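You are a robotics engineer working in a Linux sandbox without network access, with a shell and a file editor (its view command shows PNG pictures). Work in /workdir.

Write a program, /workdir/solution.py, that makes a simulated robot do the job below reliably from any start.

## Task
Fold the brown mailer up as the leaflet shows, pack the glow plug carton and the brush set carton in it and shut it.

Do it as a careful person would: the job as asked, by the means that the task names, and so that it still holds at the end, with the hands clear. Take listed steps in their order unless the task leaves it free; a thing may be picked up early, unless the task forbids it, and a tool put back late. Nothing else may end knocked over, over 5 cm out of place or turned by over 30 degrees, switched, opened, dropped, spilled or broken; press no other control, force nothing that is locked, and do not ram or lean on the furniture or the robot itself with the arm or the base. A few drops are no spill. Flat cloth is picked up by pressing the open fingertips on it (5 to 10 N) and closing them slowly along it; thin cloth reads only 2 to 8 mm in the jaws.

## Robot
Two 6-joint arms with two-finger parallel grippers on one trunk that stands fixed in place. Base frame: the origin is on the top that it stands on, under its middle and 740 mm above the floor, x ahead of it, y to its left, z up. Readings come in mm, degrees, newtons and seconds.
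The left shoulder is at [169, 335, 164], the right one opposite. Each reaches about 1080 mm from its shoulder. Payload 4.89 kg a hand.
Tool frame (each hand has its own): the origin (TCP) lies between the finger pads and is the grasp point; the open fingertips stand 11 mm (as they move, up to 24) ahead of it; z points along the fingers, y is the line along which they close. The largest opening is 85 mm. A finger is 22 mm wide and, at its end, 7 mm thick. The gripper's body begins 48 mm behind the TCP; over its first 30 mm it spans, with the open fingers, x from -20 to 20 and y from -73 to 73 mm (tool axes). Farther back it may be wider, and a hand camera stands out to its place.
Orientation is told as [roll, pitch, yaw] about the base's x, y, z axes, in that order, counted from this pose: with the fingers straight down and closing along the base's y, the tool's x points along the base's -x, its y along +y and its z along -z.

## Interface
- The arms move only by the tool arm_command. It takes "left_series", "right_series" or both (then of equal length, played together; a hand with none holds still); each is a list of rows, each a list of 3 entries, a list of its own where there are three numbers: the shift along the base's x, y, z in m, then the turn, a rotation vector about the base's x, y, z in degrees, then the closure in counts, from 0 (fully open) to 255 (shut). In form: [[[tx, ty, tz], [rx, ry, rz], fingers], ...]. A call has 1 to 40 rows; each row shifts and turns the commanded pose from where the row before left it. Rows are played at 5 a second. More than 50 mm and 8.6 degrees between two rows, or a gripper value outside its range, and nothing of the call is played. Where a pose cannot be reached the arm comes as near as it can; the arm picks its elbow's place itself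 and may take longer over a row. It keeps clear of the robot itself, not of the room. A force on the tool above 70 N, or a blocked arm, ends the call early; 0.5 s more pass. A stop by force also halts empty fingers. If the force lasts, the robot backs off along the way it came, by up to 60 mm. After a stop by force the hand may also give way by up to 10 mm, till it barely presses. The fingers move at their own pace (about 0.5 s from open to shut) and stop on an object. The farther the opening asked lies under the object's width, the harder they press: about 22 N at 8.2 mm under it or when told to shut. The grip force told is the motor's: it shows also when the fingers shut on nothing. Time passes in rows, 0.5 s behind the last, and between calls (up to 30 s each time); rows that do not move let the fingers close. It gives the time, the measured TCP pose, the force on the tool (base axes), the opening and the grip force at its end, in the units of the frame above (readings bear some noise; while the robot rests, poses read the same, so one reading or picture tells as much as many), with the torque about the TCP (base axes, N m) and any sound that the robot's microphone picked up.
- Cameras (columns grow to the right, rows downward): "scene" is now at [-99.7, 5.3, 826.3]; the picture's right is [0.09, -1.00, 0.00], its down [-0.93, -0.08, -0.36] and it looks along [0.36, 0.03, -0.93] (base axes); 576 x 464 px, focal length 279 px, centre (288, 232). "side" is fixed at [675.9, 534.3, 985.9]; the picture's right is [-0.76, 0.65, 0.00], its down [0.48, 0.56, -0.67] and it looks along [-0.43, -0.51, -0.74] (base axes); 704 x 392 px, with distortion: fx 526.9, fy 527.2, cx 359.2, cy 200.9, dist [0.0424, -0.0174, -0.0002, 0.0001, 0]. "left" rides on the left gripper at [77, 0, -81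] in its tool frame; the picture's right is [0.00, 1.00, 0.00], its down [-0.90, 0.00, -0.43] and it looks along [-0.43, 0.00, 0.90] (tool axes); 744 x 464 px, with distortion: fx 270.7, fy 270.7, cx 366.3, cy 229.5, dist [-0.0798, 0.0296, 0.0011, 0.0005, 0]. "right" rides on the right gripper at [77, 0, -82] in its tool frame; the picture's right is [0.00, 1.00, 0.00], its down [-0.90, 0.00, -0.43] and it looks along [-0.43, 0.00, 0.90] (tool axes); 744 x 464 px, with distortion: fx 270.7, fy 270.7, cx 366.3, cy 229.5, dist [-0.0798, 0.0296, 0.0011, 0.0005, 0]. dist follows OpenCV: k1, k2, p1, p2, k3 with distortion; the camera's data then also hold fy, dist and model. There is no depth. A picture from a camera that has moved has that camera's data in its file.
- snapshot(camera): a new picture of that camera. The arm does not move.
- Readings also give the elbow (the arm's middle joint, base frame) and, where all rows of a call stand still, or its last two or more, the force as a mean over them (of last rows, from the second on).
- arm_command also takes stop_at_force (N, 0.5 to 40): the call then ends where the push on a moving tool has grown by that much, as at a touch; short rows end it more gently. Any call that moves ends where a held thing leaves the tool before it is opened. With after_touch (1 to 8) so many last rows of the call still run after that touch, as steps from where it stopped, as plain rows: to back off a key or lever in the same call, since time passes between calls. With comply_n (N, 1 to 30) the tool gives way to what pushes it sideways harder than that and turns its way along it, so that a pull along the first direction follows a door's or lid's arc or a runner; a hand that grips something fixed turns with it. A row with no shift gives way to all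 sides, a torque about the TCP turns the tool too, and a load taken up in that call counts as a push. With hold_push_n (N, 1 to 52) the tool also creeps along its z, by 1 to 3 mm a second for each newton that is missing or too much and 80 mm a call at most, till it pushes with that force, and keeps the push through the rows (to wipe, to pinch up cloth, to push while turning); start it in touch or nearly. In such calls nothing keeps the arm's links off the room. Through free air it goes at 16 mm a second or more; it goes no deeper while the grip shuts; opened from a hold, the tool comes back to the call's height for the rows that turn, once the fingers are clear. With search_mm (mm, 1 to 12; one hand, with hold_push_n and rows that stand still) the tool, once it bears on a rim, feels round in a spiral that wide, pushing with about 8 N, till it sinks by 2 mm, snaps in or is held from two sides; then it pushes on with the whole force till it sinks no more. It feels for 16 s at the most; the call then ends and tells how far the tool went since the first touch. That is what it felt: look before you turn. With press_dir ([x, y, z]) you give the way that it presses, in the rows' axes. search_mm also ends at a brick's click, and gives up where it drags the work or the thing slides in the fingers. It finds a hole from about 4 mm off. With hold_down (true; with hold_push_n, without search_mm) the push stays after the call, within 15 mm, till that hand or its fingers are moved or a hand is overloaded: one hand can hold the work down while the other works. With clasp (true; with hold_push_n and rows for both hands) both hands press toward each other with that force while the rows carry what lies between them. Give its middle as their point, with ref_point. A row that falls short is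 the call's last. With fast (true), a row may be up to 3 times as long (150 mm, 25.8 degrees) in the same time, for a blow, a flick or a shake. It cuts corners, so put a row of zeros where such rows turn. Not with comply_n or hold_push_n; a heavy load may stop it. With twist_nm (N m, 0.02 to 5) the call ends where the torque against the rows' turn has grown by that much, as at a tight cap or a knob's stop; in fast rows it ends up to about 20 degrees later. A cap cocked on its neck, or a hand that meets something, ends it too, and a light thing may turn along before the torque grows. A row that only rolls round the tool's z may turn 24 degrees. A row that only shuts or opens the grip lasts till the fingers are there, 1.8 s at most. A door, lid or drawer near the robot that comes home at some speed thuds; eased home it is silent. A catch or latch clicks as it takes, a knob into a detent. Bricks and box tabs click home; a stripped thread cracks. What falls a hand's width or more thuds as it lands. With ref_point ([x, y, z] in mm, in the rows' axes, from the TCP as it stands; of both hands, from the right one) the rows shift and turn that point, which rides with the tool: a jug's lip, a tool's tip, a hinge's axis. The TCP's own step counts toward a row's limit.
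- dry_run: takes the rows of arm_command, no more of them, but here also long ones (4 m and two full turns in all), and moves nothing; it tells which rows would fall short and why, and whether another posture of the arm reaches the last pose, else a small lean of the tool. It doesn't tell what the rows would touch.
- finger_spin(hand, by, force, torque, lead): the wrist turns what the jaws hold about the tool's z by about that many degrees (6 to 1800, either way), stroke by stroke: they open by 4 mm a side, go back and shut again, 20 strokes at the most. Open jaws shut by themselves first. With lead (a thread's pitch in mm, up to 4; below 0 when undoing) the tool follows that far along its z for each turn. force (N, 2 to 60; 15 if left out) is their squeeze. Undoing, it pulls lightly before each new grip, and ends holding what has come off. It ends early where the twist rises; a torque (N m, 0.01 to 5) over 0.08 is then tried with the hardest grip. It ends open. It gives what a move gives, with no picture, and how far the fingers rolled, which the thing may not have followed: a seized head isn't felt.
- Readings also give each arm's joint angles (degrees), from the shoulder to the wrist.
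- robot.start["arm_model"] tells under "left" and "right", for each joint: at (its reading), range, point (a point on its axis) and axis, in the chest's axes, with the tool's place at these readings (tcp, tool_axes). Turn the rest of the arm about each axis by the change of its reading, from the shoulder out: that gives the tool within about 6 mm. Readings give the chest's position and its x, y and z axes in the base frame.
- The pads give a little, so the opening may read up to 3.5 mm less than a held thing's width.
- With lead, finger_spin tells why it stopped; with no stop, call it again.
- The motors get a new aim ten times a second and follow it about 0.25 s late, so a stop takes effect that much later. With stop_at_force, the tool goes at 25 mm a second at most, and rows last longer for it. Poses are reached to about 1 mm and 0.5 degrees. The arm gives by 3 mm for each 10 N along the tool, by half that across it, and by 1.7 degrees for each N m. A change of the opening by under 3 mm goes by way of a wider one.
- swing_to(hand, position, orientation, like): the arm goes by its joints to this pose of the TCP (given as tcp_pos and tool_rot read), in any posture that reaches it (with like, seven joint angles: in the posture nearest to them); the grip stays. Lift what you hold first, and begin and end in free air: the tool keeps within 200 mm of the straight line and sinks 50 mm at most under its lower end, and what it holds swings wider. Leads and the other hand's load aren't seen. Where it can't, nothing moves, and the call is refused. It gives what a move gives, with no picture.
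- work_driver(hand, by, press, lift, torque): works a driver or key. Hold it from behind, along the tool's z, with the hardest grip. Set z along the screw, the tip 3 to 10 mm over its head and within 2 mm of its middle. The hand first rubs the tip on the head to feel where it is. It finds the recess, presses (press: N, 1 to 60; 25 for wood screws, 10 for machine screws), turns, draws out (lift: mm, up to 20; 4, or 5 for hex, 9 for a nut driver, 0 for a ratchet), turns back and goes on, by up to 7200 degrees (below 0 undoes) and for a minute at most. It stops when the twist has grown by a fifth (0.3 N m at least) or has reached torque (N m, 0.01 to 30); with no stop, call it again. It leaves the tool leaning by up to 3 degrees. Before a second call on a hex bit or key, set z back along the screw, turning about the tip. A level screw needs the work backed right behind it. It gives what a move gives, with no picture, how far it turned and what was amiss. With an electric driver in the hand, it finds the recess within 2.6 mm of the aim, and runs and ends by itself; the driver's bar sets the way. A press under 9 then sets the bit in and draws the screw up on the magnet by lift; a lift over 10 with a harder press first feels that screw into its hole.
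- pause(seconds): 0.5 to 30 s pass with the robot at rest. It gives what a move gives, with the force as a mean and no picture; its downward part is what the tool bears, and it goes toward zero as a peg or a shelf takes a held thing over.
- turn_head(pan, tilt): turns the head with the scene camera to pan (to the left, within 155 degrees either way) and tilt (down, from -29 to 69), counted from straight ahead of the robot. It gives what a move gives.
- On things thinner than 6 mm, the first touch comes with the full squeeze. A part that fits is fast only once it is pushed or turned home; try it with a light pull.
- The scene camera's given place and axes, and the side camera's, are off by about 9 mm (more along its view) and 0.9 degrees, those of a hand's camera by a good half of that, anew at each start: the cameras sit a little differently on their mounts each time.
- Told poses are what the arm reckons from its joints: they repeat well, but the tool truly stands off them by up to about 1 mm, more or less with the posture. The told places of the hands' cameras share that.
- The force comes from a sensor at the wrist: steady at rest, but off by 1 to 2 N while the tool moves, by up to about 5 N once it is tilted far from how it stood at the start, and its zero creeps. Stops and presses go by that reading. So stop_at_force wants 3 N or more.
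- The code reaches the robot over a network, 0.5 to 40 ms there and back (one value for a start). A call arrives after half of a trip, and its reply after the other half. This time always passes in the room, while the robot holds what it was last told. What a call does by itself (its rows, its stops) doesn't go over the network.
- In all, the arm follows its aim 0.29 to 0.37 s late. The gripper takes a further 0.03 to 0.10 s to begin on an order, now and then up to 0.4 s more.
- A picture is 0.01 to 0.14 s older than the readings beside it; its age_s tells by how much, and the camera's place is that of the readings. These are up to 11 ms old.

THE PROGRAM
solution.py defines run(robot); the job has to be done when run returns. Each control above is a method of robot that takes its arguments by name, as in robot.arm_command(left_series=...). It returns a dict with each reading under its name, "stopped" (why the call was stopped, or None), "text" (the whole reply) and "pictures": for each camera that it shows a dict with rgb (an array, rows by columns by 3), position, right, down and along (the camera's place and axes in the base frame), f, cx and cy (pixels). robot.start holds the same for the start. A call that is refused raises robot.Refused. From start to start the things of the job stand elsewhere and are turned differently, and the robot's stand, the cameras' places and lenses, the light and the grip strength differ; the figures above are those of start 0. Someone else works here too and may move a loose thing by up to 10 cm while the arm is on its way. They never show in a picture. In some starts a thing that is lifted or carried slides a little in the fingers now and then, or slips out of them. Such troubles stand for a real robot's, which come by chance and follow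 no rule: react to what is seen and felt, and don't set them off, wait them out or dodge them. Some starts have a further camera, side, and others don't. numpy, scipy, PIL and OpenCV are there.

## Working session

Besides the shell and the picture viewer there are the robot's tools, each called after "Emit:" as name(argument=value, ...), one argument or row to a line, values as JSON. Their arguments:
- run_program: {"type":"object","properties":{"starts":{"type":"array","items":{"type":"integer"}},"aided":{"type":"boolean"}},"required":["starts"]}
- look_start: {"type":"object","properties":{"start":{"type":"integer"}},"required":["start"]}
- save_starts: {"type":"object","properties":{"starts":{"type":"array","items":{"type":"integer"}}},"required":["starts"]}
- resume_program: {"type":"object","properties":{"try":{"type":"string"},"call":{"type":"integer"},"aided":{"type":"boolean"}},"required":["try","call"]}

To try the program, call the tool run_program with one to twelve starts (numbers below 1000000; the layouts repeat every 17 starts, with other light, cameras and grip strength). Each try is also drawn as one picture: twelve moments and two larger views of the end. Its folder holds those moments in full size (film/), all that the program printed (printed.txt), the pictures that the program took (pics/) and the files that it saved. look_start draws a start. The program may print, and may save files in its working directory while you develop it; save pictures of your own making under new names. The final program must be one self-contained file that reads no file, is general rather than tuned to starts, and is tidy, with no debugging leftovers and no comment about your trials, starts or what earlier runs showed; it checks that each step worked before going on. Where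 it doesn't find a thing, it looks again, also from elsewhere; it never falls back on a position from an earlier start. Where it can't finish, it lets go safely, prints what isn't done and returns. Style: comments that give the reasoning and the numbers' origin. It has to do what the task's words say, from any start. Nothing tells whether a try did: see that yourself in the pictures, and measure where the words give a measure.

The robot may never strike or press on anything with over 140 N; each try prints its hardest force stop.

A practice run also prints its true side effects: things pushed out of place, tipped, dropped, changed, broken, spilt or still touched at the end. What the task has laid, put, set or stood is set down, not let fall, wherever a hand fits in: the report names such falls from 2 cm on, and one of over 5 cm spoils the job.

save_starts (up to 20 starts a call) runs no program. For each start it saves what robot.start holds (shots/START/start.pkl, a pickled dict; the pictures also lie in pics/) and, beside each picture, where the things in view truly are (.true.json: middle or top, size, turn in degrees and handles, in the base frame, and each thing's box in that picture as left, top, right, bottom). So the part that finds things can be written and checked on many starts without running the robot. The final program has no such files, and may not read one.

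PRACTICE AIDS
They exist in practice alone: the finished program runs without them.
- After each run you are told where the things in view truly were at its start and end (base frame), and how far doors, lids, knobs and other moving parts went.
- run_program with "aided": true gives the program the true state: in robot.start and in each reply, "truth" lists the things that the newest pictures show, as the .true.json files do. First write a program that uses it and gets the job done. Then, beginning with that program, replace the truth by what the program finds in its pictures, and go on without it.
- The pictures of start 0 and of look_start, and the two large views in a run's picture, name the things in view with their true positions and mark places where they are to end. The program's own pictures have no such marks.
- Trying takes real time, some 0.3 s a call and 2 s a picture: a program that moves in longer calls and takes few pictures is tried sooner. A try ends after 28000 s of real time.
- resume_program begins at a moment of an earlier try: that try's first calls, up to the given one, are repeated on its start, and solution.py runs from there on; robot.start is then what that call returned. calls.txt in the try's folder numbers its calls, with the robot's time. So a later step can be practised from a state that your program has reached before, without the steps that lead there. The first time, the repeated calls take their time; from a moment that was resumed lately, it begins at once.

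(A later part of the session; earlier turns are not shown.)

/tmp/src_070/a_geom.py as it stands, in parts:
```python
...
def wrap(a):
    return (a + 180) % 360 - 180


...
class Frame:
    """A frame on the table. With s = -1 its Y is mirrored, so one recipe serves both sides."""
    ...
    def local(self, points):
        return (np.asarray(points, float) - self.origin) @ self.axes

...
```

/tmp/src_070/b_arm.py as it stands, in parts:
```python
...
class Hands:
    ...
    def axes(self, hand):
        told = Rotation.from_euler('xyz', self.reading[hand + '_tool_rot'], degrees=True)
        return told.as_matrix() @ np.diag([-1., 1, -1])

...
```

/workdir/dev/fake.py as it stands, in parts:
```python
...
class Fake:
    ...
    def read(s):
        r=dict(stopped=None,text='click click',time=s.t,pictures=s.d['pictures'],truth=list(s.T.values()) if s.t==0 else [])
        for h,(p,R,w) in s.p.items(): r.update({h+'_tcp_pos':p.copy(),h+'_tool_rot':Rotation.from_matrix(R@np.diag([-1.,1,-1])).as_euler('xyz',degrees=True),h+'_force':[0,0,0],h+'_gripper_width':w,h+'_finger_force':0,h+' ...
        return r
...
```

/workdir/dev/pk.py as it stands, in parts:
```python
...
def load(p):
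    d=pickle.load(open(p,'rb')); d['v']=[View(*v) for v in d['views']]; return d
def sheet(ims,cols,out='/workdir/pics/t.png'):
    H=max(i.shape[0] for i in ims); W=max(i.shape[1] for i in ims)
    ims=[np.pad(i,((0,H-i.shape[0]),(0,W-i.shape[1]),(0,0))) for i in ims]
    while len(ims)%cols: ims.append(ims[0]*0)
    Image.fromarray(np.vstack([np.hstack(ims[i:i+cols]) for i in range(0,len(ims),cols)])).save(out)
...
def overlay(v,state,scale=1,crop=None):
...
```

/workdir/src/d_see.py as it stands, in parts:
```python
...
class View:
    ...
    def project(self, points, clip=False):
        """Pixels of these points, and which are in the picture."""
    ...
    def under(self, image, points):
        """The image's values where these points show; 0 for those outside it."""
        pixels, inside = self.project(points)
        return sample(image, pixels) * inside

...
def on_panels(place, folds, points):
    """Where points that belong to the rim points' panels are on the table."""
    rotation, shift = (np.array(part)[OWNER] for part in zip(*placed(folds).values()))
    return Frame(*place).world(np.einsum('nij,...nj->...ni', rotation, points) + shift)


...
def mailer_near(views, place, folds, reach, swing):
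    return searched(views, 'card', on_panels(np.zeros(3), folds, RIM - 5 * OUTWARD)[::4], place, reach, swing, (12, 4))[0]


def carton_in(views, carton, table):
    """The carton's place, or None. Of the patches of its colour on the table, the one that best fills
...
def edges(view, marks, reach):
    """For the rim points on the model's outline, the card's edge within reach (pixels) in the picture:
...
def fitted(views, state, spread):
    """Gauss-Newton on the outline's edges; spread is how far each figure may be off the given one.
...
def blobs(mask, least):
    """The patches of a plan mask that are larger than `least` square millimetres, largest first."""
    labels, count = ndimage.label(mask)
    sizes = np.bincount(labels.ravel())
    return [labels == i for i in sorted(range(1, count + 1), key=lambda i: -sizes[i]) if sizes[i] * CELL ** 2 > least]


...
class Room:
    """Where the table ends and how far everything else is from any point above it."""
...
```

Emit:
run_program(
  starts=[0,1,2,3,5,6,7,8,9,10,11,13],
  aided=true,
)

```text
start 0: the program ran to its end; ended at 30 s after 19 calls; force stops 0; side effects: none; picture: runs/071_start0/film.png
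truly, at the start (base frame, mm): brown mailer middle [277.0, 49.0, 2.0], turned 80.0 degrees; glow plug carton middle [171.0, -321.0, 9.0], turned -67.0 degrees; brown mailer inside top [273.0, 49.0, 3.0], turned 80.0 degrees; brush set carton middle [103.0, 297.0, 10.0], turned 42.0 degrees; brown mailer left front ear middle [340.0, -76.0, 2.0], turned to -0.0 degrees (shut 90.0, open 0.0); brown mailer front wall middle [362.0, 33.0, 2.0], turned to 0.0 degrees (shut 90.0, open 0.0); brown mailer left outer wall middle [254.0, -73.0, 2.0], turned to -0.0 degrees (shut 90.0, open 0.0)
truly, at the end (base frame, mm): brown mailer middle [277.0, 49.0, 2.0], turned 80.0 degrees; glow plug carton middle [171.0, -321.0, 9.0], turned -67.0 degrees; brown mailer inside top [273.0, 49.0, 3.0], turned 80.0 degrees; brush set carton middle [103.0, 297.0, 10.0], turned 42.0 degrees; brown mailer right inner wall middle [312.0, 240.0, 2.0], turned to 0.0 degrees (shut 90.0, open 0.0); brown mailer right wall top middle [306.0, 205.0, 2.0], turned to 0.0 degrees (shut 90.0, open 0.0); brown mailer right front ear middle [381.0, 143.0, 2.0], turned to -0.0 degrees (shut 90.0, open 0.0); brown mailer right outer wall middle [299.0, 170.0, 2.0], turned to -0.0 degrees (shut 90.0, open 0.0); brown mailer right back ear middle [213.0, 174.0, 2.0], turned to 0.0 degrees (shut 90.0, open 0.0); brown mailer left inner wall middle [242.0, -143.0, 2.0], turned to 0.0 degrees (shut 90.0, open 0.0); brown mailer left front ear middle [340.0, -76.0, 2.0], turned to -0.0 degrees (shut 90.0, open 0.0); brown mailer left wall top middle [248.0, -108.0, 2.0], turned to 0.0 degrees (shut 90.0, open 0.0); brown mailer front wall middle [362.0, 33.0, 2.0], turned to 0.0 degrees (shut 90.0, open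 0.0); brown mailer left outer wall middle [254.0, -73.0, 2.0], turned to -0.0 degrees (shut 90.0, open 0.0)
truly, parts that move: brown mailer left front ear turns from 90 (shut) to 0 (open) degrees: -0 at the start, -0 to -0 on the way, -0 at the end; brown mailer front wall turns from 90 (shut) to 0 (open) degrees: 0 at the start, 0 to 0 on the way, 0 at the end; brown mailer left outer wall turns from 90 (shut) to 0 (open) degrees: -0 at the start, -0 to -0 on the way, -0 at the end; brown mailer right inner wall turns from 90 (shut) to 0 (open) degrees: 0 at the start, 0 to 0 on the way, 0 at the end; brown mailer right wall top turns from 90 (shut) to 0 (open) degrees: 0 at the start, 0 to 0 on the way, 0 at the end; brown mailer right front ear turns from 90 (shut) to 0 (open) degrees: -0 at the start, -0 to -0 on the way, -0 at the end; brown mailer right outer wall turns from 90 (shut) to 0 (open) degrees: -0 at the start, -0 to -0 on the way, -0 at the end; brown mailer right back ear turns from 90 (shut) to 0 (open) degrees: 0 at the start, 0 to 0 on the way, 0 at the end
#19 look  at[277.  49. 170.]

start 1: the program ran to its end; ended at 32 s after 19 calls; force stops 0; side effects: none; picture: runs/071_start1/film.png
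truly, at the start (base frame, mm): brown mailer middle [244.0, 5.0, 2.0], turned 96.0 degrees; glow plug carton middle [192.0, -322.0, 9.0], turned 45.0 degrees; brown mailer inside top [240.0, 5.0, 3.0], turned 96.0 degrees; brush set carton middle [224.0, 393.0, 10.0], turned -39.0 degrees; brown mailer left front ear middle [341.0, -96.0, 2.0], turned to -0.0 degrees (shut 90.0, open 0.0); brown mailer left inner wall middle [266.0, -188.0, 2.0], turned to 0.0 degrees (shut 90.0, open 0.0); brown mailer left wall top middle [262.0, -153.0, 2.0], turned to 0.0 degrees (shut 90.0, open 0.0); brown mailer left outer wall middle [258.0, -117.0, 2.0], turned to -0.0 degrees (shut 90.0, open 0.0); brown mailer front wall middle [329.0, 15.0, 2.0], turned to 0.0 degrees (shut 90.0, open 0.0)
truly, at the end (base frame, mm): brown mailer middle [244.0, 5.0, 2.0], turned 96.0 degrees; glow plug carton middle [192.0, -322.0, 9.0], turned 45.0 degrees; brown mailer inside top [240.0, 5.0, 3.0], turned 96.0 degrees; brush set carton middle [224.0, 393.0, 10.0], turned -39.0 degrees; brown mailer left inner wall middle [266.0, -188.0, 2.0], turned to 0.0 degrees (shut 90.0, open 0.0); brown mailer right front ear middle [316.0, 126.0, 2.0], turned to -0.0 degrees (shut 90.0, open 0.0); brown mailer left wall top middle [262.0, -153.0, 2.0], turned to 0.0 degrees (shut 90.0, open 0.0); brown mailer right inner wall middle [222.0, 199.0, 2.0], turned to 0.0 degrees (shut 90.0, open 0.0); brown mailer left front ear middle [341.0, -96.0, 2.0], turned to -0.0 degrees (shut 90.0, open 0.0); brown mailer right wall top middle [226.0, 164.0, 2.0], turned to 0.0 degrees (shut 90.0, open 0.0); brown mailer left outer wall middle [258.0, -117.0, 2.0], turned to -0.0 degrees (shut 90.0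, open 0.0); brown mailer right outer wall middle [230.0, 128.0, 2.0], turned to -0.0 degrees (shut 90.0, open 0.0)
truly, parts that move: brown mailer left front ear turns from 90 (shut) to 0 (open) degrees: -0 at the start, -0 to -0 on the way, -0 at the end; brown mailer left inner wall turns from 90 (shut) to 0 (open) degrees: 0 at the start, 0 to 0 on the way, 0 at the end; brown mailer left wall top turns from 90 (shut) to 0 (open) degrees: 0 at the start, 0 to 0 on the way, 0 at the end; brown mailer left outer wall turns from 90 (shut) to 0 (open) degrees: -0 at the start, -0 to -0 on the way, -0 at the end; brown mailer front wall turns from 90 (shut) to 0 (open) degrees: 0 at the start, 0 to 0 on the way, 0 at the end; brown mailer right front ear turns from 90 (shut) to 0 (open) degrees: -0 at the start, -0 to -0 on the way, -0 at the end; brown mailer right inner wall turns from 90 (shut) to 0 (open) degrees: 0 at the start, 0 to 0 on the way, 0 at the end; brown mailer right wall top turns from 90 (shut) to 0 (open) degrees: 0 at the start, 0 to 0 on the way, 0 at the end
#19 look  at[244.   5. 186.]

start 2: the program ran to its end; ended at 33 s after 19 calls; force stops 0; side effects: none; picture: runs/071_start2/film.png
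truly, at the start (base frame, mm): brown mailer middle [120.0, -174.0, 2.0], turned -84.0 degrees; glow plug carton middle [137.0, 196.0, 9.0], turned -138.0 degrees; brown mailer inside top [124.0, -174.0, 3.0], turned -84.0 degrees; brush set carton middle [231.0, -367.0, 10.0], turned 88.0 degrees; leaflet middle [510.0, -193.0, 133.0], turned -88.0 degrees; brown mailer tuck flap middle [371.0, -146.0, 2.0], turned to -0.0 degrees (shut 90.0, open 0.0); brown mailer left lid wing middle [279.0, -52.0, 2.0], turned to 0.0 degrees (shut 90.0, open 0.0); brown mailer lid middle [290.0, -155.0, 2.0], turned to -0.0 degrees (shut 90.0, open 0.0); brown mailer left back ear middle [192.0, -54.0, 2.0], turned to 0.0 degrees (shut 90.0, open 0.0); brown mailer back wall middle [206.0, -165.0, 2.0], turned to -0.0 degrees (shut 90.0, open 0.0); brown mailer right lid wing middle [302.0, -258.0, 2.0], turned to 0.0 degrees (shut 90.0, open 0.0); brown mailer right back ear middle [217.0, -275.0, 2.0], turned to 0.0 degrees (shut 90.0, open 0.0); brown mailer left outer wall middle [106.0, -51.0, 2.0], turned to -0.0 degrees (shut 90.0, open 0.0); brown mailer left wall top middle [102.0, -16.0, 2.0], turned to 0.0 degrees (shut 90.0, open 0.0); brown mailer left inner wall middle [98.0, 19.0, 2.0], turned to 0.0 degrees (shut 90.0, open 0.0); brown mailer right outer wall middle [134.0, -297.0, 2.0], turned to -0.0 degrees (shut 90.0, open 0.0)
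truly, at the end (base frame, mm): brown mailer middle [120.0, -174.0, 2.0], turned -84.0 degrees; glow plug carton middle [137.0, 196.0, 9.0], turned -138.0 degrees; brown mailer inside top [124.0, -174.0, 3.0], turned -84.0 degrees; brush set carton middle [231.0, -367.0, 10.0], turned 88.0 degrees; leaflet middle [510.0, -193.0, 133.0], turned -88.0 degrees; brown mailer right lid wing middle [302.0, -258.0, 2.0], turned to 0.0 degrees (shut 90.0, open 0.0); brown mailer tuck flap middle [371.0, -146.0, 2.0], turned to -0.0 degrees (shut 90.0, open 0.0); brown mailer right back ear middle [217.0, -275.0, 2.0], turned to 0.0 degrees (shut 90.0, open 0.0); brown mailer lid middle [290.0, -155.0, 2.0], turned to -0.0 degrees (shut 90.0, open 0.0); brown mailer back wall middle [206.0, -165.0, 2.0], turned to -0.0 degrees (shut 90.0, open 0.0); pen pot middle [710.0, 300.0, 49.0], turned -90.0 degrees; brown mailer right wall top middle [138.0, -333.0, 2.0], turned to 0.0 degrees (shut 90.0, open 0.0); brown mailer right inner wall middle [142.0, -368.0, 2.0], turned to 0.0 degrees (shut 90.0, open 0.0); brown mailer right outer wall middle [134.0, -297.0, 2.0], turned to -0.0 degrees (shut 90.0, open 0.0); brown mailer left lid wing middle [279.0, -52.0, 2.0], turned to 0.0 degrees (shut 90.0, open 0.0)
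truly, parts that move: brown mailer tuck flap turns from 90 (shut) to 0 (open) degrees: -0 at the start, -0 to -0 on the way, -0 at the end; brown mailer left lid wing turns from 90 (shut) to 0 (open) degrees: 0 at the start, 0 to 0 on the way, 0 at the end; brown mailer lid turns from 90 (shut) to 0 (open) degrees: -0 at the start, -0 to -0 on the way, -0 at the end; brown mailer left back ear turns from 90 (shut) to 0 (open) degrees: 0 at the start, 0 to 0 on the way, 0 at the end; brown mailer back wall turns from 90 (shut) to 0 (open) degrees: -0 at the start, -0 to -0 on the way, -0 at the end; brown mailer right lid wing turns from 90 (shut) to 0 (open) degrees: 0 at the start, 0 to 0 on the way, 0 at the end; brown mailer right back ear turns from 90 (shut) to 0 (open) degrees: 0 at the start, 0 to 0 on the way, 0 at the end; brown mailer left outer wall turns from 90 (shut) to 0 (open) degrees: -0 at the start, -0 to -0 on the way, -0 at the end
#19 look  at[ 120. -174.    6.]

start 3: the program ran to its end; ended at 32 s after 19 calls; force stops 0; side effects: none; picture: runs/071_start3/film.png
truly, at the start (base frame, mm): brown mailer middle [35.0, -178.0, 2.0], turned -97.0 degrees; glow plug carton middle [168.0, 168.0, 9.0], turned 19.0 degrees; brown mailer inside top [39.0, -179.0, 3.0], turned -97.0 degrees; brush set carton middle [247.0, -380.0, 10.0], turned -92.0 degrees; leaflet middle [495.0, -60.0, 133.0], turned -76.0 degrees; pen pot middle [660.0, 250.0, 49.0], turned -90.0 degrees
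truly, at the end (base frame, mm): brown mailer middle [35.0, -178.0, 2.0], turned -97.0 degrees; glow plug carton middle [168.0, 168.0, 9.0], turned 19.0 degrees; brown mailer inside top [39.0, -179.0, 3.0], turned -97.0 degrees; brush set carton middle [247.0, -380.0, 10.0], turned -92.0 degrees; leaflet middle [495.0, -60.0, 133.0], turned -76.0 degrees; brown mailer tuck flap middle [285.0, -210.0, 2.0], turned to -0.0 degrees (shut 90.0, open 0.0); pen pot middle [660.0, 250.0, 49.0], turned -90.0 degrees; brown mailer right lid wing middle [192.0, -302.0, 2.0], turned to 0.0 degrees (shut 90.0, open 0.0); brown mailer lid middle [205.0, -200.0, 2.0], turned to -0.0 degrees (shut 90.0, open 0.0); brown mailer left lid wing middle [218.0, -97.0, 2.0], turned to 0.0 degrees (shut 90.0, open 0.0)
truly, parts that move: brown mailer tuck flap turns from 90 (shut) to 0 (open) degrees: -0 at the start, -0 to -0 on the way, -0 at the end; brown mailer right lid wing turns from 90 (shut) to 0 (open) degrees: 0 at the start, 0 to 0 on the way, 0 at the end; brown mailer lid turns from 90 (shut) to 0 (open) degrees: -0 at the start, -0 to -0 on the way, -0 at the end; brown mailer left lid wing turns from 90 (shut) to 0 (open) degrees: 0 at the start, 0 to 0 on the way, 0 at the end; brown mailer left back ear turns from 90 (shut) to 0 (open) degrees: 0 at the start, 0 to 0 on the way, 0 at the end; brown mailer back wall turns from 90 (shut) to 0 (open) degrees: -0 at the start, -0 to -0 on the way, -0 at the end; brown mailer left wall top turns from 90 (shut) to 0 (open) degrees: 0 at the start, 0 to 0 on the way, 0 at the end; brown mailer left inner wall turns from 90 (shut) to 0 (open) degrees: 0 at the start, 0 to 0 on the way, 0 at the end
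#19 look  at[  35. -178.   -7.]

start 5: the program ran to its end; ended at 32 s after 19 calls; force stops 0; side effects: none; picture: runs/071_start5/film.png
truly, at the start (base frame, mm): brown mailer middle [175.0, 55.0, 2.0], turned 54.0 degrees; glow plug carton middle [99.0, -287.0, 9.0], turned 131.0 degrees; brown mailer inside top [172.0, 57.0, 3.0], turned 54.0 degrees; brush set carton middle [205.0, 428.0, 10.0], turned 87.0 degrees; brown mailer right front ear middle [310.0, 94.0, 2.0], turned to -0.0 degrees (shut 90.0, open 0.0); brown mailer front wall middle [245.0, 4.0, 2.0], turned to 0.0 degrees (shut 90.0, open 0.0); brown mailer right outer wall middle [249.0, 154.0, 2.0], turned to -0.0 degrees (shut 90.0, open 0.0); brown mailer right wall top middle [270.0, 183.0, 2.0], turned to 0.0 degrees (shut 90.0, open 0.0); brown mailer right inner wall middle [291.0, 212.0, 2.0], turned to 0.0 degrees (shut 90.0, open 0.0); brown mailer left front ear middle [178.0, -85.0, 2.0], turned to -0.0 degrees (shut 90.0, open 0.0)
truly, at the end (base frame, mm): brown mailer middle [175.0, 55.0, 2.0], turned 54.0 degrees; glow plug carton middle [99.0, -287.0, 9.0], turned 131.0 degrees; brown mailer inside top [172.0, 57.0, 3.0], turned 54.0 degrees; brush set carton middle [205.0, 428.0, 10.0], turned 87.0 degrees; brown mailer right inner wall middle [291.0, 212.0, 2.0], turned to 0.0 degrees (shut 90.0, open 0.0); brown mailer right wall top middle [270.0, 183.0, 2.0], turned to 0.0 degrees (shut 90.0, open 0.0); brown mailer right outer wall middle [249.0, 154.0, 2.0], turned to -0.0 degrees (shut 90.0, open 0.0); brown mailer right front ear middle [310.0, 94.0, 2.0], turned to -0.0 degrees (shut 90.0, open 0.0); brown mailer right back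 ear middle [173.0, 195.0, 2.0], turned to 0.0 degrees (shut 90.0, open 0.0)
truly, parts that move: brown mailer right front ear turns from 90 (shut) to 0 (open) degrees: -0 at the start, -0 to -0 on the way, -0 at the end; brown mailer front wall turns from 90 (shut) to 0 (open) degrees: 0 at the start, 0 to 0 on the way, 0 at the end; brown mailer right outer wall turns from 90 (shut) to 0 (open) degrees: -0 at the start, -0 to -0 on the way, -0 at the end; brown mailer right wall top turns from 90 (shut) to 0 (open) degrees: 0 at the start, 0 to 0 on the way, 0 at the end; brown mailer right inner wall turns from 90 (shut) to 0 (open) degrees: 0 at the start, 0 to 0 on the way, 0 at the end; brown mailer left front ear turns from 90 (shut) to 0 (open) degrees: -0 at the start, -0 to -0 on the way, -0 at the end; brown mailer right back ear turns from 90 (shut) to 0 (open) degrees: 0 at the start, 0 to 0 on the way, 0 at the end; brown mailer back wall turns from 90 (shut) to 0 (open) degrees: -0 at the start, -0 to -0 on the way, -0 at the end
#19 look  at[175.  55. 144.]

start 6: the program ran to its end; ended at 31 s after 19 calls; force stops 0; side effects: none; picture: runs/071_start6/film.png
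truly, at the start (base frame, mm): brown mailer middle [236.0, 11.0, 2.0], turned 74.0 degrees; glow plug carton middle [267.0, -333.0, 9.0], turned -135.0 degrees; brown mailer inside top [232.0, 12.0, 3.0], turned 74.0 degrees; brush set carton middle [226.0, 299.0, 10.0], turned -132.0 degrees; brown mailer right front ear middle [348.0, 95.0, 2.0], turned to -0.0 degrees (shut 90.0, open 0.0); brown mailer right inner wall middle [289.0, 198.0, 2.0], turned to 0.0 degrees (shut 90.0, open 0.0); brown mailer right wall top middle [279.0, 164.0, 2.0], turned to 0.0 degrees (shut 90.0, open 0.0); brown mailer right outer wall middle [269.0, 130.0, 2.0], turned to -0.0 degrees (shut 90.0, open 0.0); brown mailer front wall middle [319.0, -13.0, 2.0], turned to 0.0 degrees (shut 90.0, open 0.0)
truly, at the end (base frame, mm): brown mailer middle [236.0, 11.0, 2.0], turned 74.0 degrees; glow plug carton middle [267.0, -333.0, 9.0], turned -135.0 degrees; brown mailer inside top [232.0, 12.0, 3.0], turned 74.0 degrees; brush set carton middle [226.0, 299.0, 10.0], turned -132.0 degrees; brown mailer right inner wall middle [289.0, 198.0, 2.0], turned to 0.0 degrees (shut 90.0, open 0.0); brown mailer right wall top middle [279.0, 164.0, 2.0], turned to 0.0 degrees (shut 90.0, open 0.0); brown mailer right front ear middle [348.0, 95.0, 2.0], turned to -0.0 degrees (shut 90.0, open 0.0); brown mailer left front ear middle [287.0, -119.0, 2.0], turned to -0.0 degrees (shut 90.0, open 0.0); brown mailer right outer wall middle [269.0, 130.0, 2.0], turned to -0.0 degrees (shut 90.0, open 0.0); brown mailer left inner wall middle [182.0, -176.0, 2.0], turned to 0.0 degrees (shut 90.0, open 0.0); brown mailer left wall top middle [192.0, -142.0, 2.0], turned to 0.0 degrees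 (shut 90.0, open 0.0); brown mailer right back ear middle [184.0, 141.0, 2.0], turned to 0.0 degrees (shut 90.0, open 0.0); brown mailer left outer wall middle [202.0, -108.0, 2.0], turned to -0.0 degrees (shut 90.0, open 0.0)
truly, parts that move: brown mailer right front ear turns from 90 (shut) to 0 (open) degrees: -0 at the start, -0 to -0 on the way, -0 at the end; brown mailer right inner wall turns from 90 (shut) to 0 (open) degrees: 0 at the start, 0 to 0 on the way, 0 at the end; brown mailer right wall top turns from 90 (shut) to 0 (open) degrees: 0 at the start, 0 to 0 on the way, 0 at the end; brown mailer right outer wall turns from 90 (shut) to 0 (open) degrees: -0 at the start, -0 to -0 on the way, -0 at the end; brown mailer front wall turns from 90 (shut) to 0 (open) degrees: 0 at the start, 0 to 0 on the way, 0 at the end; brown mailer left front ear turns from 90 (shut) to 0 (open) degrees: -0 at the start, -0 to -0 on the way, -0 at the end; brown mailer left inner wall turns from 90 (shut) to 0 (open) degrees: 0 at the start, 0 to 0 on the way, 0 at the end; brown mailer left wall top turns from 90 (shut) to 0 (open) degrees: 0 at the start, 0 to 0 on the way, 0 at the end
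#19 look  at[236.  11. 164.]

start 7: the program ran to its end; ended at 33 s after 19 calls; force stops 0; side effects: none; picture: runs/071_start7/film.png
truly, at the start (base frame, mm): brown mailer middle [62.0, 178.0, 2.0], turned -102.0 degrees; glow plug carton middle [291.0, 394.0, 9.0], turned -128.0 degrees; brown mailer inside top [66.0, 177.0, 3.0], turned -102.0 degrees; brush set carton middle [188.0, -169.0, 10.0], turned -38.0 degrees; leaflet middle [495.0, 74.0, 133.0], turned -109.0 degrees; brown mailer tuck flap middle [309.0, 125.0, 2.0], turned to -0.0 degrees (shut 90.0, open 0.0); brown mailer right lid wing middle [208.0, 41.0, 2.0], turned to 0.0 degrees (shut 90.0, open 0.0); brown mailer lid middle [230.0, 142.0, 2.0], turned to -0.0 degrees (shut 90.0, open 0.0); brown mailer right back ear middle [122.0, 51.0, 2.0], turned to 0.0 degrees (shut 90.0, open 0.0); brown mailer left lid wing middle [251.0, 243.0, 2.0], turned to 0.0 degrees (shut 90.0, open 0.0); brown mailer back wall middle [147.0, 160.0, 2.0], turned to -0.0 degrees (shut 90.0, open 0.0); brown mailer left back ear middle [169.0, 269.0, 2.0], turned to 0.0 degrees (shut 90.0, open 0.0); notebook middle [610.0, -270.0, 7.0], turned -102.0 degrees; brown mailer right outer wall middle [36.0, 57.0, 2.0], turned to -0.0 degrees (shut 90.0, open 0.0); brown mailer right inner wall middle [21.0, -12.0, 2.0], turned to 0.0 degrees (shut 90.0, open 0.0)
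truly, at the end (base frame, mm): brown mailer middle [62.0, 178.0, 2.0], turned -102.0 degrees; glow plug carton middle [291.0, 394.0, 9.0], turned -128.0 degrees; brown mailer inside top [66.0, 177.0, 3.0], turned -102.0 degrees; brush set carton middle [188.0, -169.0, 10.0], turned -38.0 degrees; leaflet middle [495.0, 74.0, 133.0], turned -109.0 degrees; brown mailer left lid wing middle [251.0, 243.0, 2.0], turned to 0.0 degrees (shut 90.0, open 0.0); notebook middle [610.0, -270.0, 7.0], turned -102.0 degrees; brown mailer tuck flap middle [309.0, 125.0, 2.0], turned to -0.0 degrees (shut 90.0, open 0.0); brown mailer left back ear middle [169.0, 269.0, 2.0], turned to 0.0 degrees (shut 90.0, open 0.0); brown mailer lid middle [230.0, 142.0, 2.0], turned to -0.0 degrees (shut 90.0, open 0.0)
truly, parts that move: brown mailer tuck flap turns from 90 (shut) to 0 (open) degrees: -0 at the start, -0 to -0 on the way, -0 at the end; brown mailer right lid wing turns from 90 (shut) to 0 (open) degrees: 0 at the start, 0 to 0 on the way, 0 at the end; brown mailer lid turns from 90 (shut) to 0 (open) degrees: -0 at the start, -0 to -0 on the way, -0 at the end; brown mailer right back ear turns from 90 (shut) to 0 (open) degrees: 0 at the start, 0 to 0 on the way, 0 at the end; brown mailer left lid wing turns from 90 (shut) to 0 (open) degrees: 0 at the start, 0 to 0 on the way, 0 at the end; brown mailer back wall turns from 90 (shut) to 0 (open) degrees: -0 at the start, -0 to -0 on the way, -0 at the end; brown mailer left back ear turns from 90 (shut) to 0 (open) degrees: 0 at the start, 0 to 0 on the way, 0 at the end; brown mailer right outer wall turns from 90 (shut) to 0 (open) degrees: -0 at the start, -0 to -0 on the way, -0 at the end
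#19 look  at[ 62. 178. -12.]

start 8: the program ran to its end; ended at 32 s after 19 calls; force stops 0; side effects: none; picture: runs/071_start8/film.png
truly, at the start (base frame, mm): brown mailer middle [214.0, -66.0, 2.0], turned 116.0 degrees; glow plug carton middle [247.0, -419.0, 9.0], turned 176.0 degrees; brown mailer inside top [210.0, -68.0, 3.0], turned 116.0 degrees; brush set carton middle [132.0, 274.0, 10.0], turned -132.0 degrees
truly, at the end (base frame, mm): brown mailer middle [214.0, -66.0, 2.0], turned 116.0 degrees; glow plug carton middle [247.0, -419.0, 9.0], turned 176.0 degrees; brown mailer inside top [210.0, -68.0, 3.0], turned 116.0 degrees; brush set carton middle [132.0, 274.0, 10.0], turned -132.0 degrees; brown mailer left inner wall middle [300.0, -241.0, 2.0], turned to 0.0 degrees (shut 90.0, open 0.0); brown mailer left wall top middle [285.0, -209.0, 2.0], turned to 0.0 degrees (shut 90.0, open 0.0); brown mailer left outer wall middle [269.0, -177.0, 2.0], turned to -0.0 degrees (shut 90.0, open 0.0); brown mailer left front ear middle [340.0, -128.0, 2.0], turned to -0.0 degrees (shut 90.0, open 0.0); brown mailer left back ear middle [187.0, -204.0, 2.0], turned to 0.0 degrees (shut 90.0, open 0.0); brown mailer right front ear middle [241.0, 71.0, 2.0], turned to -0.0 degrees (shut 90.0, open 0.0)
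truly, parts that move: brown mailer left inner wall turns from 90 (shut) to 0 (open) degrees: 0 at the start, 0 to 0 on the way, 0 at the end; brown mailer left wall top turns from 90 (shut) to 0 (open) degrees: 0 at the start, 0 to 0 on the way, 0 at the end; brown mailer left outer wall turns from 90 (shut) to 0 (open) degrees: -0 at the start, -0 to -0 on the way, -0 at the end; brown mailer left front ear turns from 90 (shut) to 0 (open) degrees: -0 at the start, -0 to -0 on the way, -0 at the end; brown mailer left back ear turns from 90 (shut) to 0 (open) degrees: 0 at the start, 0 to 0 on the way, 0 at the end; brown mailer right front ear turns from 90 (shut) to 0 (open) degrees: -0 at the start, -0 to -0 on the way, -0 at the end; brown mailer front wall turns from 90 (shut) to 0 (open) degrees: 0 at the start, 0 to 0 on the way, 0 at the end; brown mailer right outer wall turns from 90 (shut) to 0 (open) degrees: -0 at the start, -0 to -0 on the way, -0 at the end
#19 look  at[214. -66. 206.]

start 9: the program ran to its end; ended at 32 s after 19 calls; force stops 0; side effects: none; picture: runs/071_start9/film.png
truly, at the start (base frame, mm): brown mailer middle [134.0, -173.0, 2.0], turned -60.0 degrees; glow plug carton middle [95.0, 190.0, 9.0], turned 65.0 degrees; brown mailer inside top [137.0, -171.0, 3.0], turned -60.0 degrees; brush set carton middle [271.0, -415.0, 10.0], turned 157.0 degrees; leaflet middle [521.0, -126.0, 133.0], turned -103.0 degrees; brown mailer tuck flap middle [353.0, -47.0, 2.0], turned to -0.0 degrees (shut 90.0, open 0.0); brown mailer right lid wing middle [334.0, -177.0, 2.0], turned to 0.0 degrees (shut 90.0, open 0.0); brown mailer lid middle [282.0, -87.0, 2.0], turned to -0.0 degrees (shut 90.0,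 open 0.0); pen pot middle [710.0, 300.0, 49.0], turned -90.0 degrees
truly, at the end (base frame, mm): brown mailer middle [134.0, -173.0, 2.0], turned -60.0 degrees; glow plug carton middle [95.0, 190.0, 9.0], turned 65.0 degrees; brown mailer inside top [137.0, -171.0, 3.0], turned -60.0 degrees; brush set carton middle [271.0, -415.0, 10.0], turned 157.0 degrees; leaflet middle [521.0, -126.0, 133.0], turned -103.0 degrees; brown mailer right lid wing middle [334.0, -177.0, 2.0], turned to 0.0 degrees (shut 90.0, open 0.0); brown mailer right back ear middle [263.0, -227.0, 2.0], turned to 0.0 degrees (shut 90.0, open 0.0); brown mailer right inner wall middle [232.0, -342.0, 2.0], turned to 0.0 degrees (shut 90.0, open 0.0); brown mailer right wall top middle [214.0, -311.0, 2.0], turned to 0.0 degrees (shut 90.0, open 0.0); brown mailer right outer wall middle [196.0, -280.0, 2.0], turned to -0.0 degrees (shut 90.0, open 0.0); pen pot middle [710.0, 300.0, 49.0], turned -90.0 degrees; brown mailer lid middle [282.0, -87.0, 2.0], turned to -0.0 degrees (shut 90.0, open 0.0); brown mailer back wall middle [209.0, -130.0, 2.0], turned to -0.0 degrees (shut 90.0, open 0.0); brown mailer tuck flap middle [353.0, -47.0, 2.0], turned to -0.0 degrees (shut 90.0, open 0.0); brown mailer right front ear middle [116.0, -312.0, 2.0], turned to -0.0 degrees (shut 90.0, open 0.0)
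truly, parts that move: brown mailer tuck flap turns from 90 (shut) to 0 (open) degrees: -0 at the start, -0 to -0 on the way, -0 at the end; brown mailer right lid wing turns from 90 (shut) to 0 (open) degrees: 0 at the start, 0 to 0 on the way, 0 at the end; brown mailer lid turns from 90 (shut) to 0 (open) degrees: -0 at the start, -0 to -0 on the way, -0 at the end; brown mailer right back ear turns from 90 (shut) to 0 (open) degrees: 0 at the start, 0 to 0 on the way, 0 at the end; brown mailer right inner wall turns from 90 (shut) to 0 (open) degrees: 0 at the start, 0 to 0 on the way, 0 at the end; brown mailer right wall top turns from 90 (shut) to 0 (open) degrees: 0 at the start, 0 to 0 on the way, 0 at the end; brown mailer right outer wall turns from 90 (shut) to 0 (open) degrees: -0 at the start, -0 to -0 on the way, -0 at the end; brown mailer back wall turns from 90 (shut) to 0 (open) degrees: -0 at the start, -0 to -0 on the way, -0 at the end
#19 look  at[ 134. -173.   30.]

start 10: the program ran to its end; ended at 31 s after 19 calls; force stops 0; side effects: none; picture: runs/071_start10/film.png
truly, at the start (base frame, mm): brown mailer middle [142.0, -71.0, 2.0], turned -90.0 degrees; glow plug carton middle [173.0, 218.0, 9.0], turned 7.0 degrees; brown mailer inside top [146.0, -71.0, 3.0], turned -90.0 degrees; brush set carton middle [308.0, -332.0, 10.0], turned -130.0 degrees; notebook middle [660.0, -520.0, 7.0], turned -102.0 degrees; leaflet middle [531.0, -168.0, 133.0], turned -108.0 degrees; pen pot middle [710.0, 300.0, 49.0], turned -90.0 degrees; brown mailer tuck flap middle [395.0, -72.0, 2.0], turned to -0.0 degrees (shut 90.0, open 0.0); brown mailer left lid wing middle [314.0, 31.0, 2.0], turned to 0.0 degrees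 (shut 90.0, open 0.0); brown mailer lid middle [314.0, -72.0, 2.0], turned to -0.0 degrees (shut 90.0, open 0.0)
truly, at the end (base frame, mm): brown mailer middle [142.0, -71.0, 2.0], turned -90.0 degrees; glow plug carton middle [173.0, 218.0, 9.0], turned 7.0 degrees; brown mailer inside top [146.0, -71.0, 3.0], turned -90.0 degrees; brush set carton middle [308.0, -332.0, 10.0], turned -130.0 degrees; leaflet middle [531.0, -168.0, 133.0], turned -108.0 degrees; brown mailer right lid wing middle [313.0, -176.0, 2.0], turned to 0.0 degrees (shut 90.0, open 0.0); brown mailer right back ear middle [227.0, -183.0, 2.0], turned to 0.0 degrees (shut 90.0, open 0.0); brown mailer tuck flap middle [395.0, -72.0, 2.0], turned to -0.0 degrees (shut 90.0, open 0.0); pen pot middle [710.0, 300.0, 49.0], turned -90.0 degrees; brown mailer lid middle [314.0, -72.0, 2.0], turned to -0.0 degrees (shut 90.0, open 0.0); brown mailer right inner wall middle [142.0, -266.0, 2.0], turned to 0.0 degrees (shut 90.0, open 0.0); brown mailer right wall top middle [142.0, -231.0, 2.0], turned to 0.0 degrees (shut 90.0, open 0.0); brown mailer right outer wall middle [142.0, -195.0, 2.0], turned to -0.0 degrees (shut 90.0, open 0.0)
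truly, parts that move: brown mailer tuck flap turns from 90 (shut) to 0 (open) degrees: -0 at the start, -0 to -0 on the way, -0 at the end; brown mailer left lid wing turns from 90 (shut) to 0 (open) degrees: 0 at the start, 0 to 0 on the way, 0 at the end; brown mailer lid turns from 90 (shut) to 0 (open) degrees: -0 at the start, -0 to -0 on the way, -0 at the end; brown mailer right lid wing turns from 90 (shut) to 0 (open) degrees: 0 at the start, 0 to 0 on the way, 0 at the end; brown mailer right back ear turns from 90 (shut) to 0 (open) degrees: 0 at the start, 0 to 0 on the way, 0 at the end; brown mailer right inner wall turns from 90 (shut) to 0 (open) degrees: 0 at the start, 0 to 0 on the way, 0 at the end; brown mailer right wall top turns from 90 (shut) to 0 (open) degrees: 0 at the start, 0 to 0 on the way, 0 at the end; brown mailer right outer wall turns from 90 (shut) to 0 (open) degrees: -0 at the start, -0 to -0 on the way, -0 at the end
#19 look  at[142. -71.   0.]

start 11: the program ran to its end; ended at 31 s after 19 calls; force stops 0; side effects: none; picture: runs/071_start11/film.png
truly, at the start (base frame, mm): brown mailer middle [265.0, -36.0, 2.0], turned 112.0 degrees; glow plug carton middle [169.0, -330.0, 9.0], turned -170.0 degrees; brown mailer inside top [261.0, -38.0, 3.0], turned 112.0 degrees; brush set carton middle [178.0, 301.0, 10.0], turned -63.0 degrees; brown mailer front wall middle [345.0, -3.0, 2.0], turned to 0.0 degrees (shut 90.0, open 0.0); brown mailer right front ear middle [302.0, 99.0, 2.0], turned to -0.0 degrees (shut 90.0, open 0.0); brown mailer left front ear middle [386.0, -107.0, 2.0], turned to -0.0 degrees (shut 90.0, open 0.0)
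truly, at the end (base frame, mm): brown mailer middle [265.0, -36.0, 2.0], turned 112.0 degrees; glow plug carton middle [169.0, -330.0, 9.0], turned -170.0 degrees; brown mailer inside top [261.0, -38.0, 3.0], turned 112.0 degrees; brush set carton middle [178.0, 301.0, 10.0], turned -63.0 degrees; brown mailer left inner wall middle [339.0, -216.0, 2.0], turned to 0.0 degrees (shut 90.0, open 0.0); brown mailer left wall top middle [326.0, -183.0, 2.0], turned to 0.0 degrees (shut 90.0, open 0.0); brown mailer left outer wall middle [312.0, -150.0, 2.0], turned to -0.0 degrees (shut 90.0, open 0.0); brown mailer left front ear middle [386.0, -107.0, 2.0], turned to -0.0 degrees (shut 90.0, open 0.0); brown mailer left back ear middle [229.0, -171.0, 2.0], turned to 0.0 degrees (shut 90.0, open 0.0); brown mailer right front ear middle [302.0, 99.0, 2.0], turned to -0.0 degrees (shut 90.0, open 0.0); brown mailer right inner wall middle [191.0, 144.0, 2.0], turned to 0.0 degrees (shut 90.0, open 0.0); brown mailer left lid wing middle [146.0, -197.0, 2.0], turned to 0.0 degrees (shut 90.0, open 0.0); brown mailer right wall top middle [205.0, 111.0, 2.0], turned to 0.0 degrees (shut 90.0, open 0.0)
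truly, parts that move: brown mailer front wall turns from 90 (shut) to 0 (open) degrees: 0 at the start, 0 to 0 on the way, 0 at the end; brown mailer right front ear turns from 90 (shut) to 0 (open) degrees: -0 at the start, -0 to -0 on the way, -0 at the end; brown mailer left front ear turns from 90 (shut) to 0 (open) degrees: -0 at the start, -0 to -0 on the way, -0 at the end; brown mailer left inner wall turns from 90 (shut) to 0 (open) degrees: 0 at the start, 0 to 0 on the way, 0 at the end; brown mailer left wall top turns from 90 (shut) to 0 (open) degrees: 0 at the start, 0 to 0 on the way, 0 at the end; brown mailer left outer wall turns from 90 (shut) to 0 (open) degrees: -0 at the start, -0 to -0 on the way, -0 at the end; brown mailer left back ear turns from 90 (shut) to 0 (open) degrees: 0 at the start, 0 to 0 on the way, 0 at the end; brown mailer left lid wing turns from 90 (shut) to 0 (open) degrees: 0 at the start, 0 to 0 on the way, 0 at the end
#19 look  at[265. -36. 202.]

start 13: the program ran to its end; ended at 31 s after 19 calls; force stops 0; side effects: none; picture: runs/071_start13/film.png
truly, at the start (base frame, mm): brown mailer middle [214.0, -26.0, 2.0], turned 105.0 degrees; glow plug carton middle [112.0, -272.0, 9.0], turned 48.0 degrees; brown mailer inside top [210.0, -27.0, 3.0], turned 105.0 degrees; brush set carton middle [166.0, 279.0, 10.0], turned 174.0 degrees; brown mailer right front ear middle [267.0, 104.0, 2.0], turned to -0.0 degrees (shut 90.0, open 0.0); brown mailer front wall middle [297.0, -3.0, 2.0], turned to 0.0 degrees (shut 90.0, open 0.0); brown mailer left front ear middle [325.0, -111.0, 2.0], turned to -0.0 degrees (shut 90.0, open 0.0)
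truly, at the end (base frame, mm): brown mailer middle [214.0, -26.0, 2.0], turned 105.0 degrees; glow plug carton middle [112.0, -272.0, 9.0], turned 48.0 degrees; brown mailer inside top [210.0, -27.0, 3.0], turned 105.0 degrees; brush set carton middle [166.0, 279.0, 10.0], turned 174.0 degrees; brown mailer left inner wall middle [265.0, -214.0, 2.0], turned to 0.0 degrees (shut 90.0, open 0.0); brown mailer left wall top middle [256.0, -180.0, 2.0], turned to 0.0 degrees (shut 90.0, open 0.0); brown mailer left front ear middle [325.0, -111.0, 2.0], turned to -0.0 degrees (shut 90.0, open 0.0); brown mailer left outer wall middle [246.0, -145.0, 2.0], turned to -0.0 degrees (shut 90.0, open 0.0); brown mailer right front ear middle [267.0, 104.0, 2.0], turned to -0.0 degrees (shut 90.0, open 0.0); brown mailer right inner wall middle [162.0, 162.0, 2.0], turned to 0.0 degrees (shut 90.0, open 0.0); brown mailer left back ear middle [161.0, -156.0, 2.0], turned to 0.0 degrees (shut 90.0, open 0.0)
truly, parts that move: brown mailer right front ear turns from 90 (shut) to 0 (open) degrees: -0 at the start, -0 to -0 on the way, -0 at the end; brown mailer front wall turns from 90 (shut) to 0 (open) degrees: 0 at the start, 0 to 0 on the way, 0 at the end; brown mailer left front ear turns from 90 (shut) to 0 (open) degrees: -0 at the start, -0 to -0 on the way, -0 at the end; brown mailer left inner wall turns from 90 (shut) to 0 (open) degrees: 0 at the start, 0 to 0 on the way, 0 at the end; brown mailer left wall top turns from 90 (shut) to 0 (open) degrees: 0 at the start, 0 to 0 on the way, 0 at the end; brown mailer left outer wall turns from 90 (shut) to 0 (open) degrees: -0 at the start, -0 to -0 on the way, -0 at the end; brown mailer left back ear turns from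 90 (shut) to 0 (open) degrees: 0 at the start, 0 to 0 on the way, 0 at the end; brown mailer right inner wall turns from 90 (shut) to 0 (open) degrees: 0 at the start, 0 to 0 on the way, 0 at the end
#19 look  at[214. -26. 195.]
```

```bash
cd /workdir; cat >> dev/pk.py <<'EOF'
CAL=np.concatenate([[20,20,10],np.zeros(16),[5,5,9,.5,.5,.5],[3,3,4,.3,.3,.3]*2])
def coarse(V,room):
    card=np.any([v.under(v.evidence['card'],PLAN)>.5 for v in V],0)&(room.inside>0)
    mid=PLAN[blobs(ndimage.binary_opening(card,iterations=2),0)[0]].mean(0)
    return mailer_near(V,mid,{},108,180)
EOF
cat > /tmp/a.py <<'EOF'
exec(open('/workdir/dev/pk.py').read())
out={}
for run in sorted(glob.glob('/workdir/runs/071_start*'))+sorted(glob.glob('/workdir/runs/070_start[14]*')):
    d=load(sorted(glob.glob(run+'/look*.pkl'))[0]); V=d['v']; t=time.time()
    room=Room(V[:4]); p=coarse(V[:4],room); t1=time.time()
    st,sd,n=fitted(V,np.concatenate([p,np.zeros(34)]),CAL); t2=time.time()
    F=Frame(*d['place']); e=F.local(vec(*st[:2],0))
    cs=[]
    for c in CARTONS:
        q=carton_in(V,c,room.inside>0); T=d['cartons'][c.name]
        cs.append(None if q is None else vec(q[0]-T[0],q[1]-T[1],wrap(2*(q[2]-T[3]))/2))
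    print(run[-11:],e[:2],round(wrap(st[2]-d['place'][2]),1),n,'z',st[-18:][2::6],*cs,f'{t1-t:.1f} {t2-t1:.1f} {time.time()-t2:.1f}')
    out[run]=st
pickle.dump(out,open('/tmp/cal.pkl','wb'))
EOF
time python3 /tmp/a.py
```

```text
/071_start0 [1.4 0.8] -0.7 1102 z [16.2  6.2  4.9] [-3.  -0.7 -1.5] [-0.   2.8 -0.1] 1.6 0.4 0.3
/071_start1 [0.  1.5] 1.0 1227 z [13.5 -6.4  2.2] [ 2.3 -3.8 -0.3] [-3.6 -3.5 -1.1] 1.6 0.3 0.4
071_start10 [ 1.3 -0.4] -0.1 1208 z [7.1 2.7 5.7] [ 0.6 -1.7 -1.8] [-0.  -0.7  2.7] 1.6 0.3 0.3
071_start11 [-0.4  0.5] 0.6 1127 z [ 2.7 -1.9  7.4] [-1.7  0.5 -2.9] [ 0.1 -0.5 -0.8] 1.5 0.3 0.3
071_start13 [ 0.6 -1.2] 0.0 1234 z [-6.  -6.7 -4. ] [0.3 1.4 0.7] [-0.2  1.6  1.7] 1.6 0.3 0.3
/071_start2 [ 2.  -0.7] 0.5 1039 z [ 11.5  -5.7 -10.4] [-1.5  2.   0.3] [ 1.7 -1.3 -0.1] 1.6 0.3 0.3
/071_start3 [61.2 48. ] -113.8 79 z [14.   2.7  0.6] [ 13.  -11.4  -2.2] [ 3.2 -5.2  1.5] 1.5 0.3 0.5
/071_start5 [-0.8  0.7] -0.3 1176 z [11.5  0.4 10.1] [ 1.3  2.  -1.1] [-4.1  1.   8.1] 1.7 0.3 0.3
/071_start6 [ 0.7 -1.2] -0.2 1215 z [-13.3 -10.   11.6] [-2.1  3.2 -0.9] [ 0.7  0.7 -1. ] 1.6 0.3 0.3
/071_start7 [0.6 0.2] -0.2 920 z [12.   5.7  7. ] [-0.4 -0.2 -2. ] [-1.7 -0.8 -0.4] 1.5 0.3 0.3
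/071_start8 [1.1 0.6] 0.5 1185 z [-15.   17.8   7.5] [-0.4 -0.6 -1.7] [-2.3  2.7 -3.3] 1.6 0.3 0.3
/071_start9 [-0.9 -0.3] -0.0 1127 z [-0.3 14.2 -5.5] [ 2.   0.6 -3.9] [-1.2 -1.4 -5.6] 1.5 0.3 0.4
070_start12 [1.5 0.7] -0.0 1148 z [10.6  7.  -5.7] [-1.2  0.4 -2.3] [ 1.2 -0.5 -1.9] 1.5 0.4 0.3
070_start14 [-0.7 -0.1] 0.4 934 z [-2.9 -3.3  2.9] [-1.9  0.8 -1. ] [-2.6 -3.7  0.5] 1.6 0.3 0.3
/070_start4 [ 0.4 -0.4] 0.2 1127 z [ 6.2 10.8  2.9] [-0.3 -1.7 -2.8] [-0.   1.4 -1.8] 1.8 0.4 0.5
real	0m39.864s
user	0m39.770s
sys	0m0.189s
```

```bash
cd /workdir; cat > /tmp/a.py <<'EOF'
exec(open('/workdir/dev/pk.py').read())
cal=pickle.load(open('/tmp/cal.pkl','rb'))
acc=[[] for _ in RIM]
for run,st in cal.items():
    d=load(sorted(glob.glob(run+'/look*.pkl'))[0]); V=d['v']
    if run.endswith('start3'):
        st=np.concatenate([d['place'],np.zeros(34)]); st,sd,n=fitted(V,st,CAL); print(st[:3],n)
        sheet([overlay(v,st,1,(500,400)) for v in V],3)
    for v in V[2:]:
        v.error=st[-18:].reshape(3,6)[CAMERAS.index(v.name)]
        m=on_panels(st[:3],{},RIM_MARKS); face,idx,n,out=edges(v,m,3)
        p0=v.project(m[face,idx])[0]; p1=v.project(m[face,idx]+OUTWARD[idx]@Frame(*st[:3]).axes.T)[0]
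        e=(out-dot(p0,n))/dot(p1-p0,n)
        for i,x in zip(idx,e): acc[i].append(x)
names=list(PANELS)
for k,name in enumerate(names):
    if isinstance(name,tuple) and name[1]<0: continue
    print(name,' '.join(f'({RIM[i,0]:.0f},{RIM[i,1]:.0f}):{np.median(acc[i]):.1f}' for i in np.flatnonzero(OWNER==k) if len(acc[i])>8 and RIM[i,1]>=0))
EOF
time python3 /tmp/a.py
```

```text
[  35.5 -179.    -7.1] 970
base 
front (-119,7):-4.7 (-119,14):0.0 (-119,21):0.0 (-119,28):0.0 (-119,35):0.0 (-119,42):0.0 (-119,49):0.0 (-119,56):0.0 (-119,63):0.0 (-119,70):0.0 (-119,77):0.0 (-119,84):0.0
back 
lid (220,80):0.0 (224,77):0.0
tuck (227,74):0.5 (234,74):0.3 (240,74):0.3 (247,74):0.4 (254,74):0.3 (260,74):0.0 (267,74):-0.9 (272,72):-0.9 (276,67):0.4 (280,62):-0.3 (282,57):-0.4 (282,50):0.3 (282,43):0.5 (282,37):0.3 (282,30):0.4 (282,23):0.4 (282,17):0.3 (282,10):0.4 (282,3):0.5
('front ear', 1) (-116,90):0.9 (-116,97):0.4 (-116,103):0.5 (-115,110):0.0 (-114,115):0.0 (-111,120):0.0 (-108,125):0.0 (-105,130):0.0 (-102,135):-0.3 (-98,138):-0.2 (-92,138):-0.2 (-85,138):0.0 (-79,138):-0.3 (-73,138):-0.3 (-67,138):-0.1 (-61,138):-1.0
('back ear', 1) (116,97):0.4 (116,103):0.4 (115,110):0.0 (114,115):0.0 (111,120):0.0 (108,125):0.0 (105,130):0.0 (102,135):-0.4 (98,138):-0.3 (92,138):-0.3 (85,138):-0.3 (79,138):0.0 (73,138):0.0 (67,138):-0.3 (61,138):-1.0
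('wing', 1) (124,92):-0.4 (126,97):-0.3 (129,102):-0.4 (132,107):-0.8 (135,112):-1.8 (138,116):-1.7 (143,119):-0.6 (148,123):-0.4 (153,126):0.0 (158,130):0.0 (163,133):-0.3 (168,135):0.0 (175,135):0.4 (182,135):0.5 (188,135):0.4 (195,135):0.0 (199,132):-0.5 (201,126):-0.4 (203,120):-0.3 (205,114):-0.3 (208,108):0.0 (210,101):0.0 (212,95):0.0 (214,89):0.0 (216,83):0.4
('outer', 1) (56,139):0.0 (56,146):-0.1 (56,152):0.0 (-56,152):0.0 (-56,146):0.0 (-56,139):0.0
('top', 1) (54,157):-1.1 (52,160):-1.2 (-52,160):-1.0 (-54,157):-1.0
('inner', 1) (51,165):-0.3 (51,172):-0.4 (51,178):-0.5 (51,184):-0.4 (50,191):-0.4 (50,197):-0.6 (50,204):-0.6 (50,210):-0.7 (49,216):-0.6 (49,223):-0.9 (46,226):-0.7 (38,226):0.5 (32,226):2.0 (24,226):1.7 (18,226):0.0 (10,226):-0.5 (4,226):-0.7 (-4,226):-0.6 (-10,226):-0.5 (-18,226):0.0 (-24,226):1.9 (-32,226):1.7 (-38,226):0.5 (-46,226):-0.5 (-49,223):-0.6 (-49,216):-0.6 (-50,210):-0.6 (-50,204):-0.5 (-50,197):-0.6 (-50,191):-0.5 (-51,184):-0.5 (-51,178):-0.4 (-51,172):0.0 (-51,165):-0.3
real	0m8.790s
user	0m8.604s
sys	0m0.179s
```

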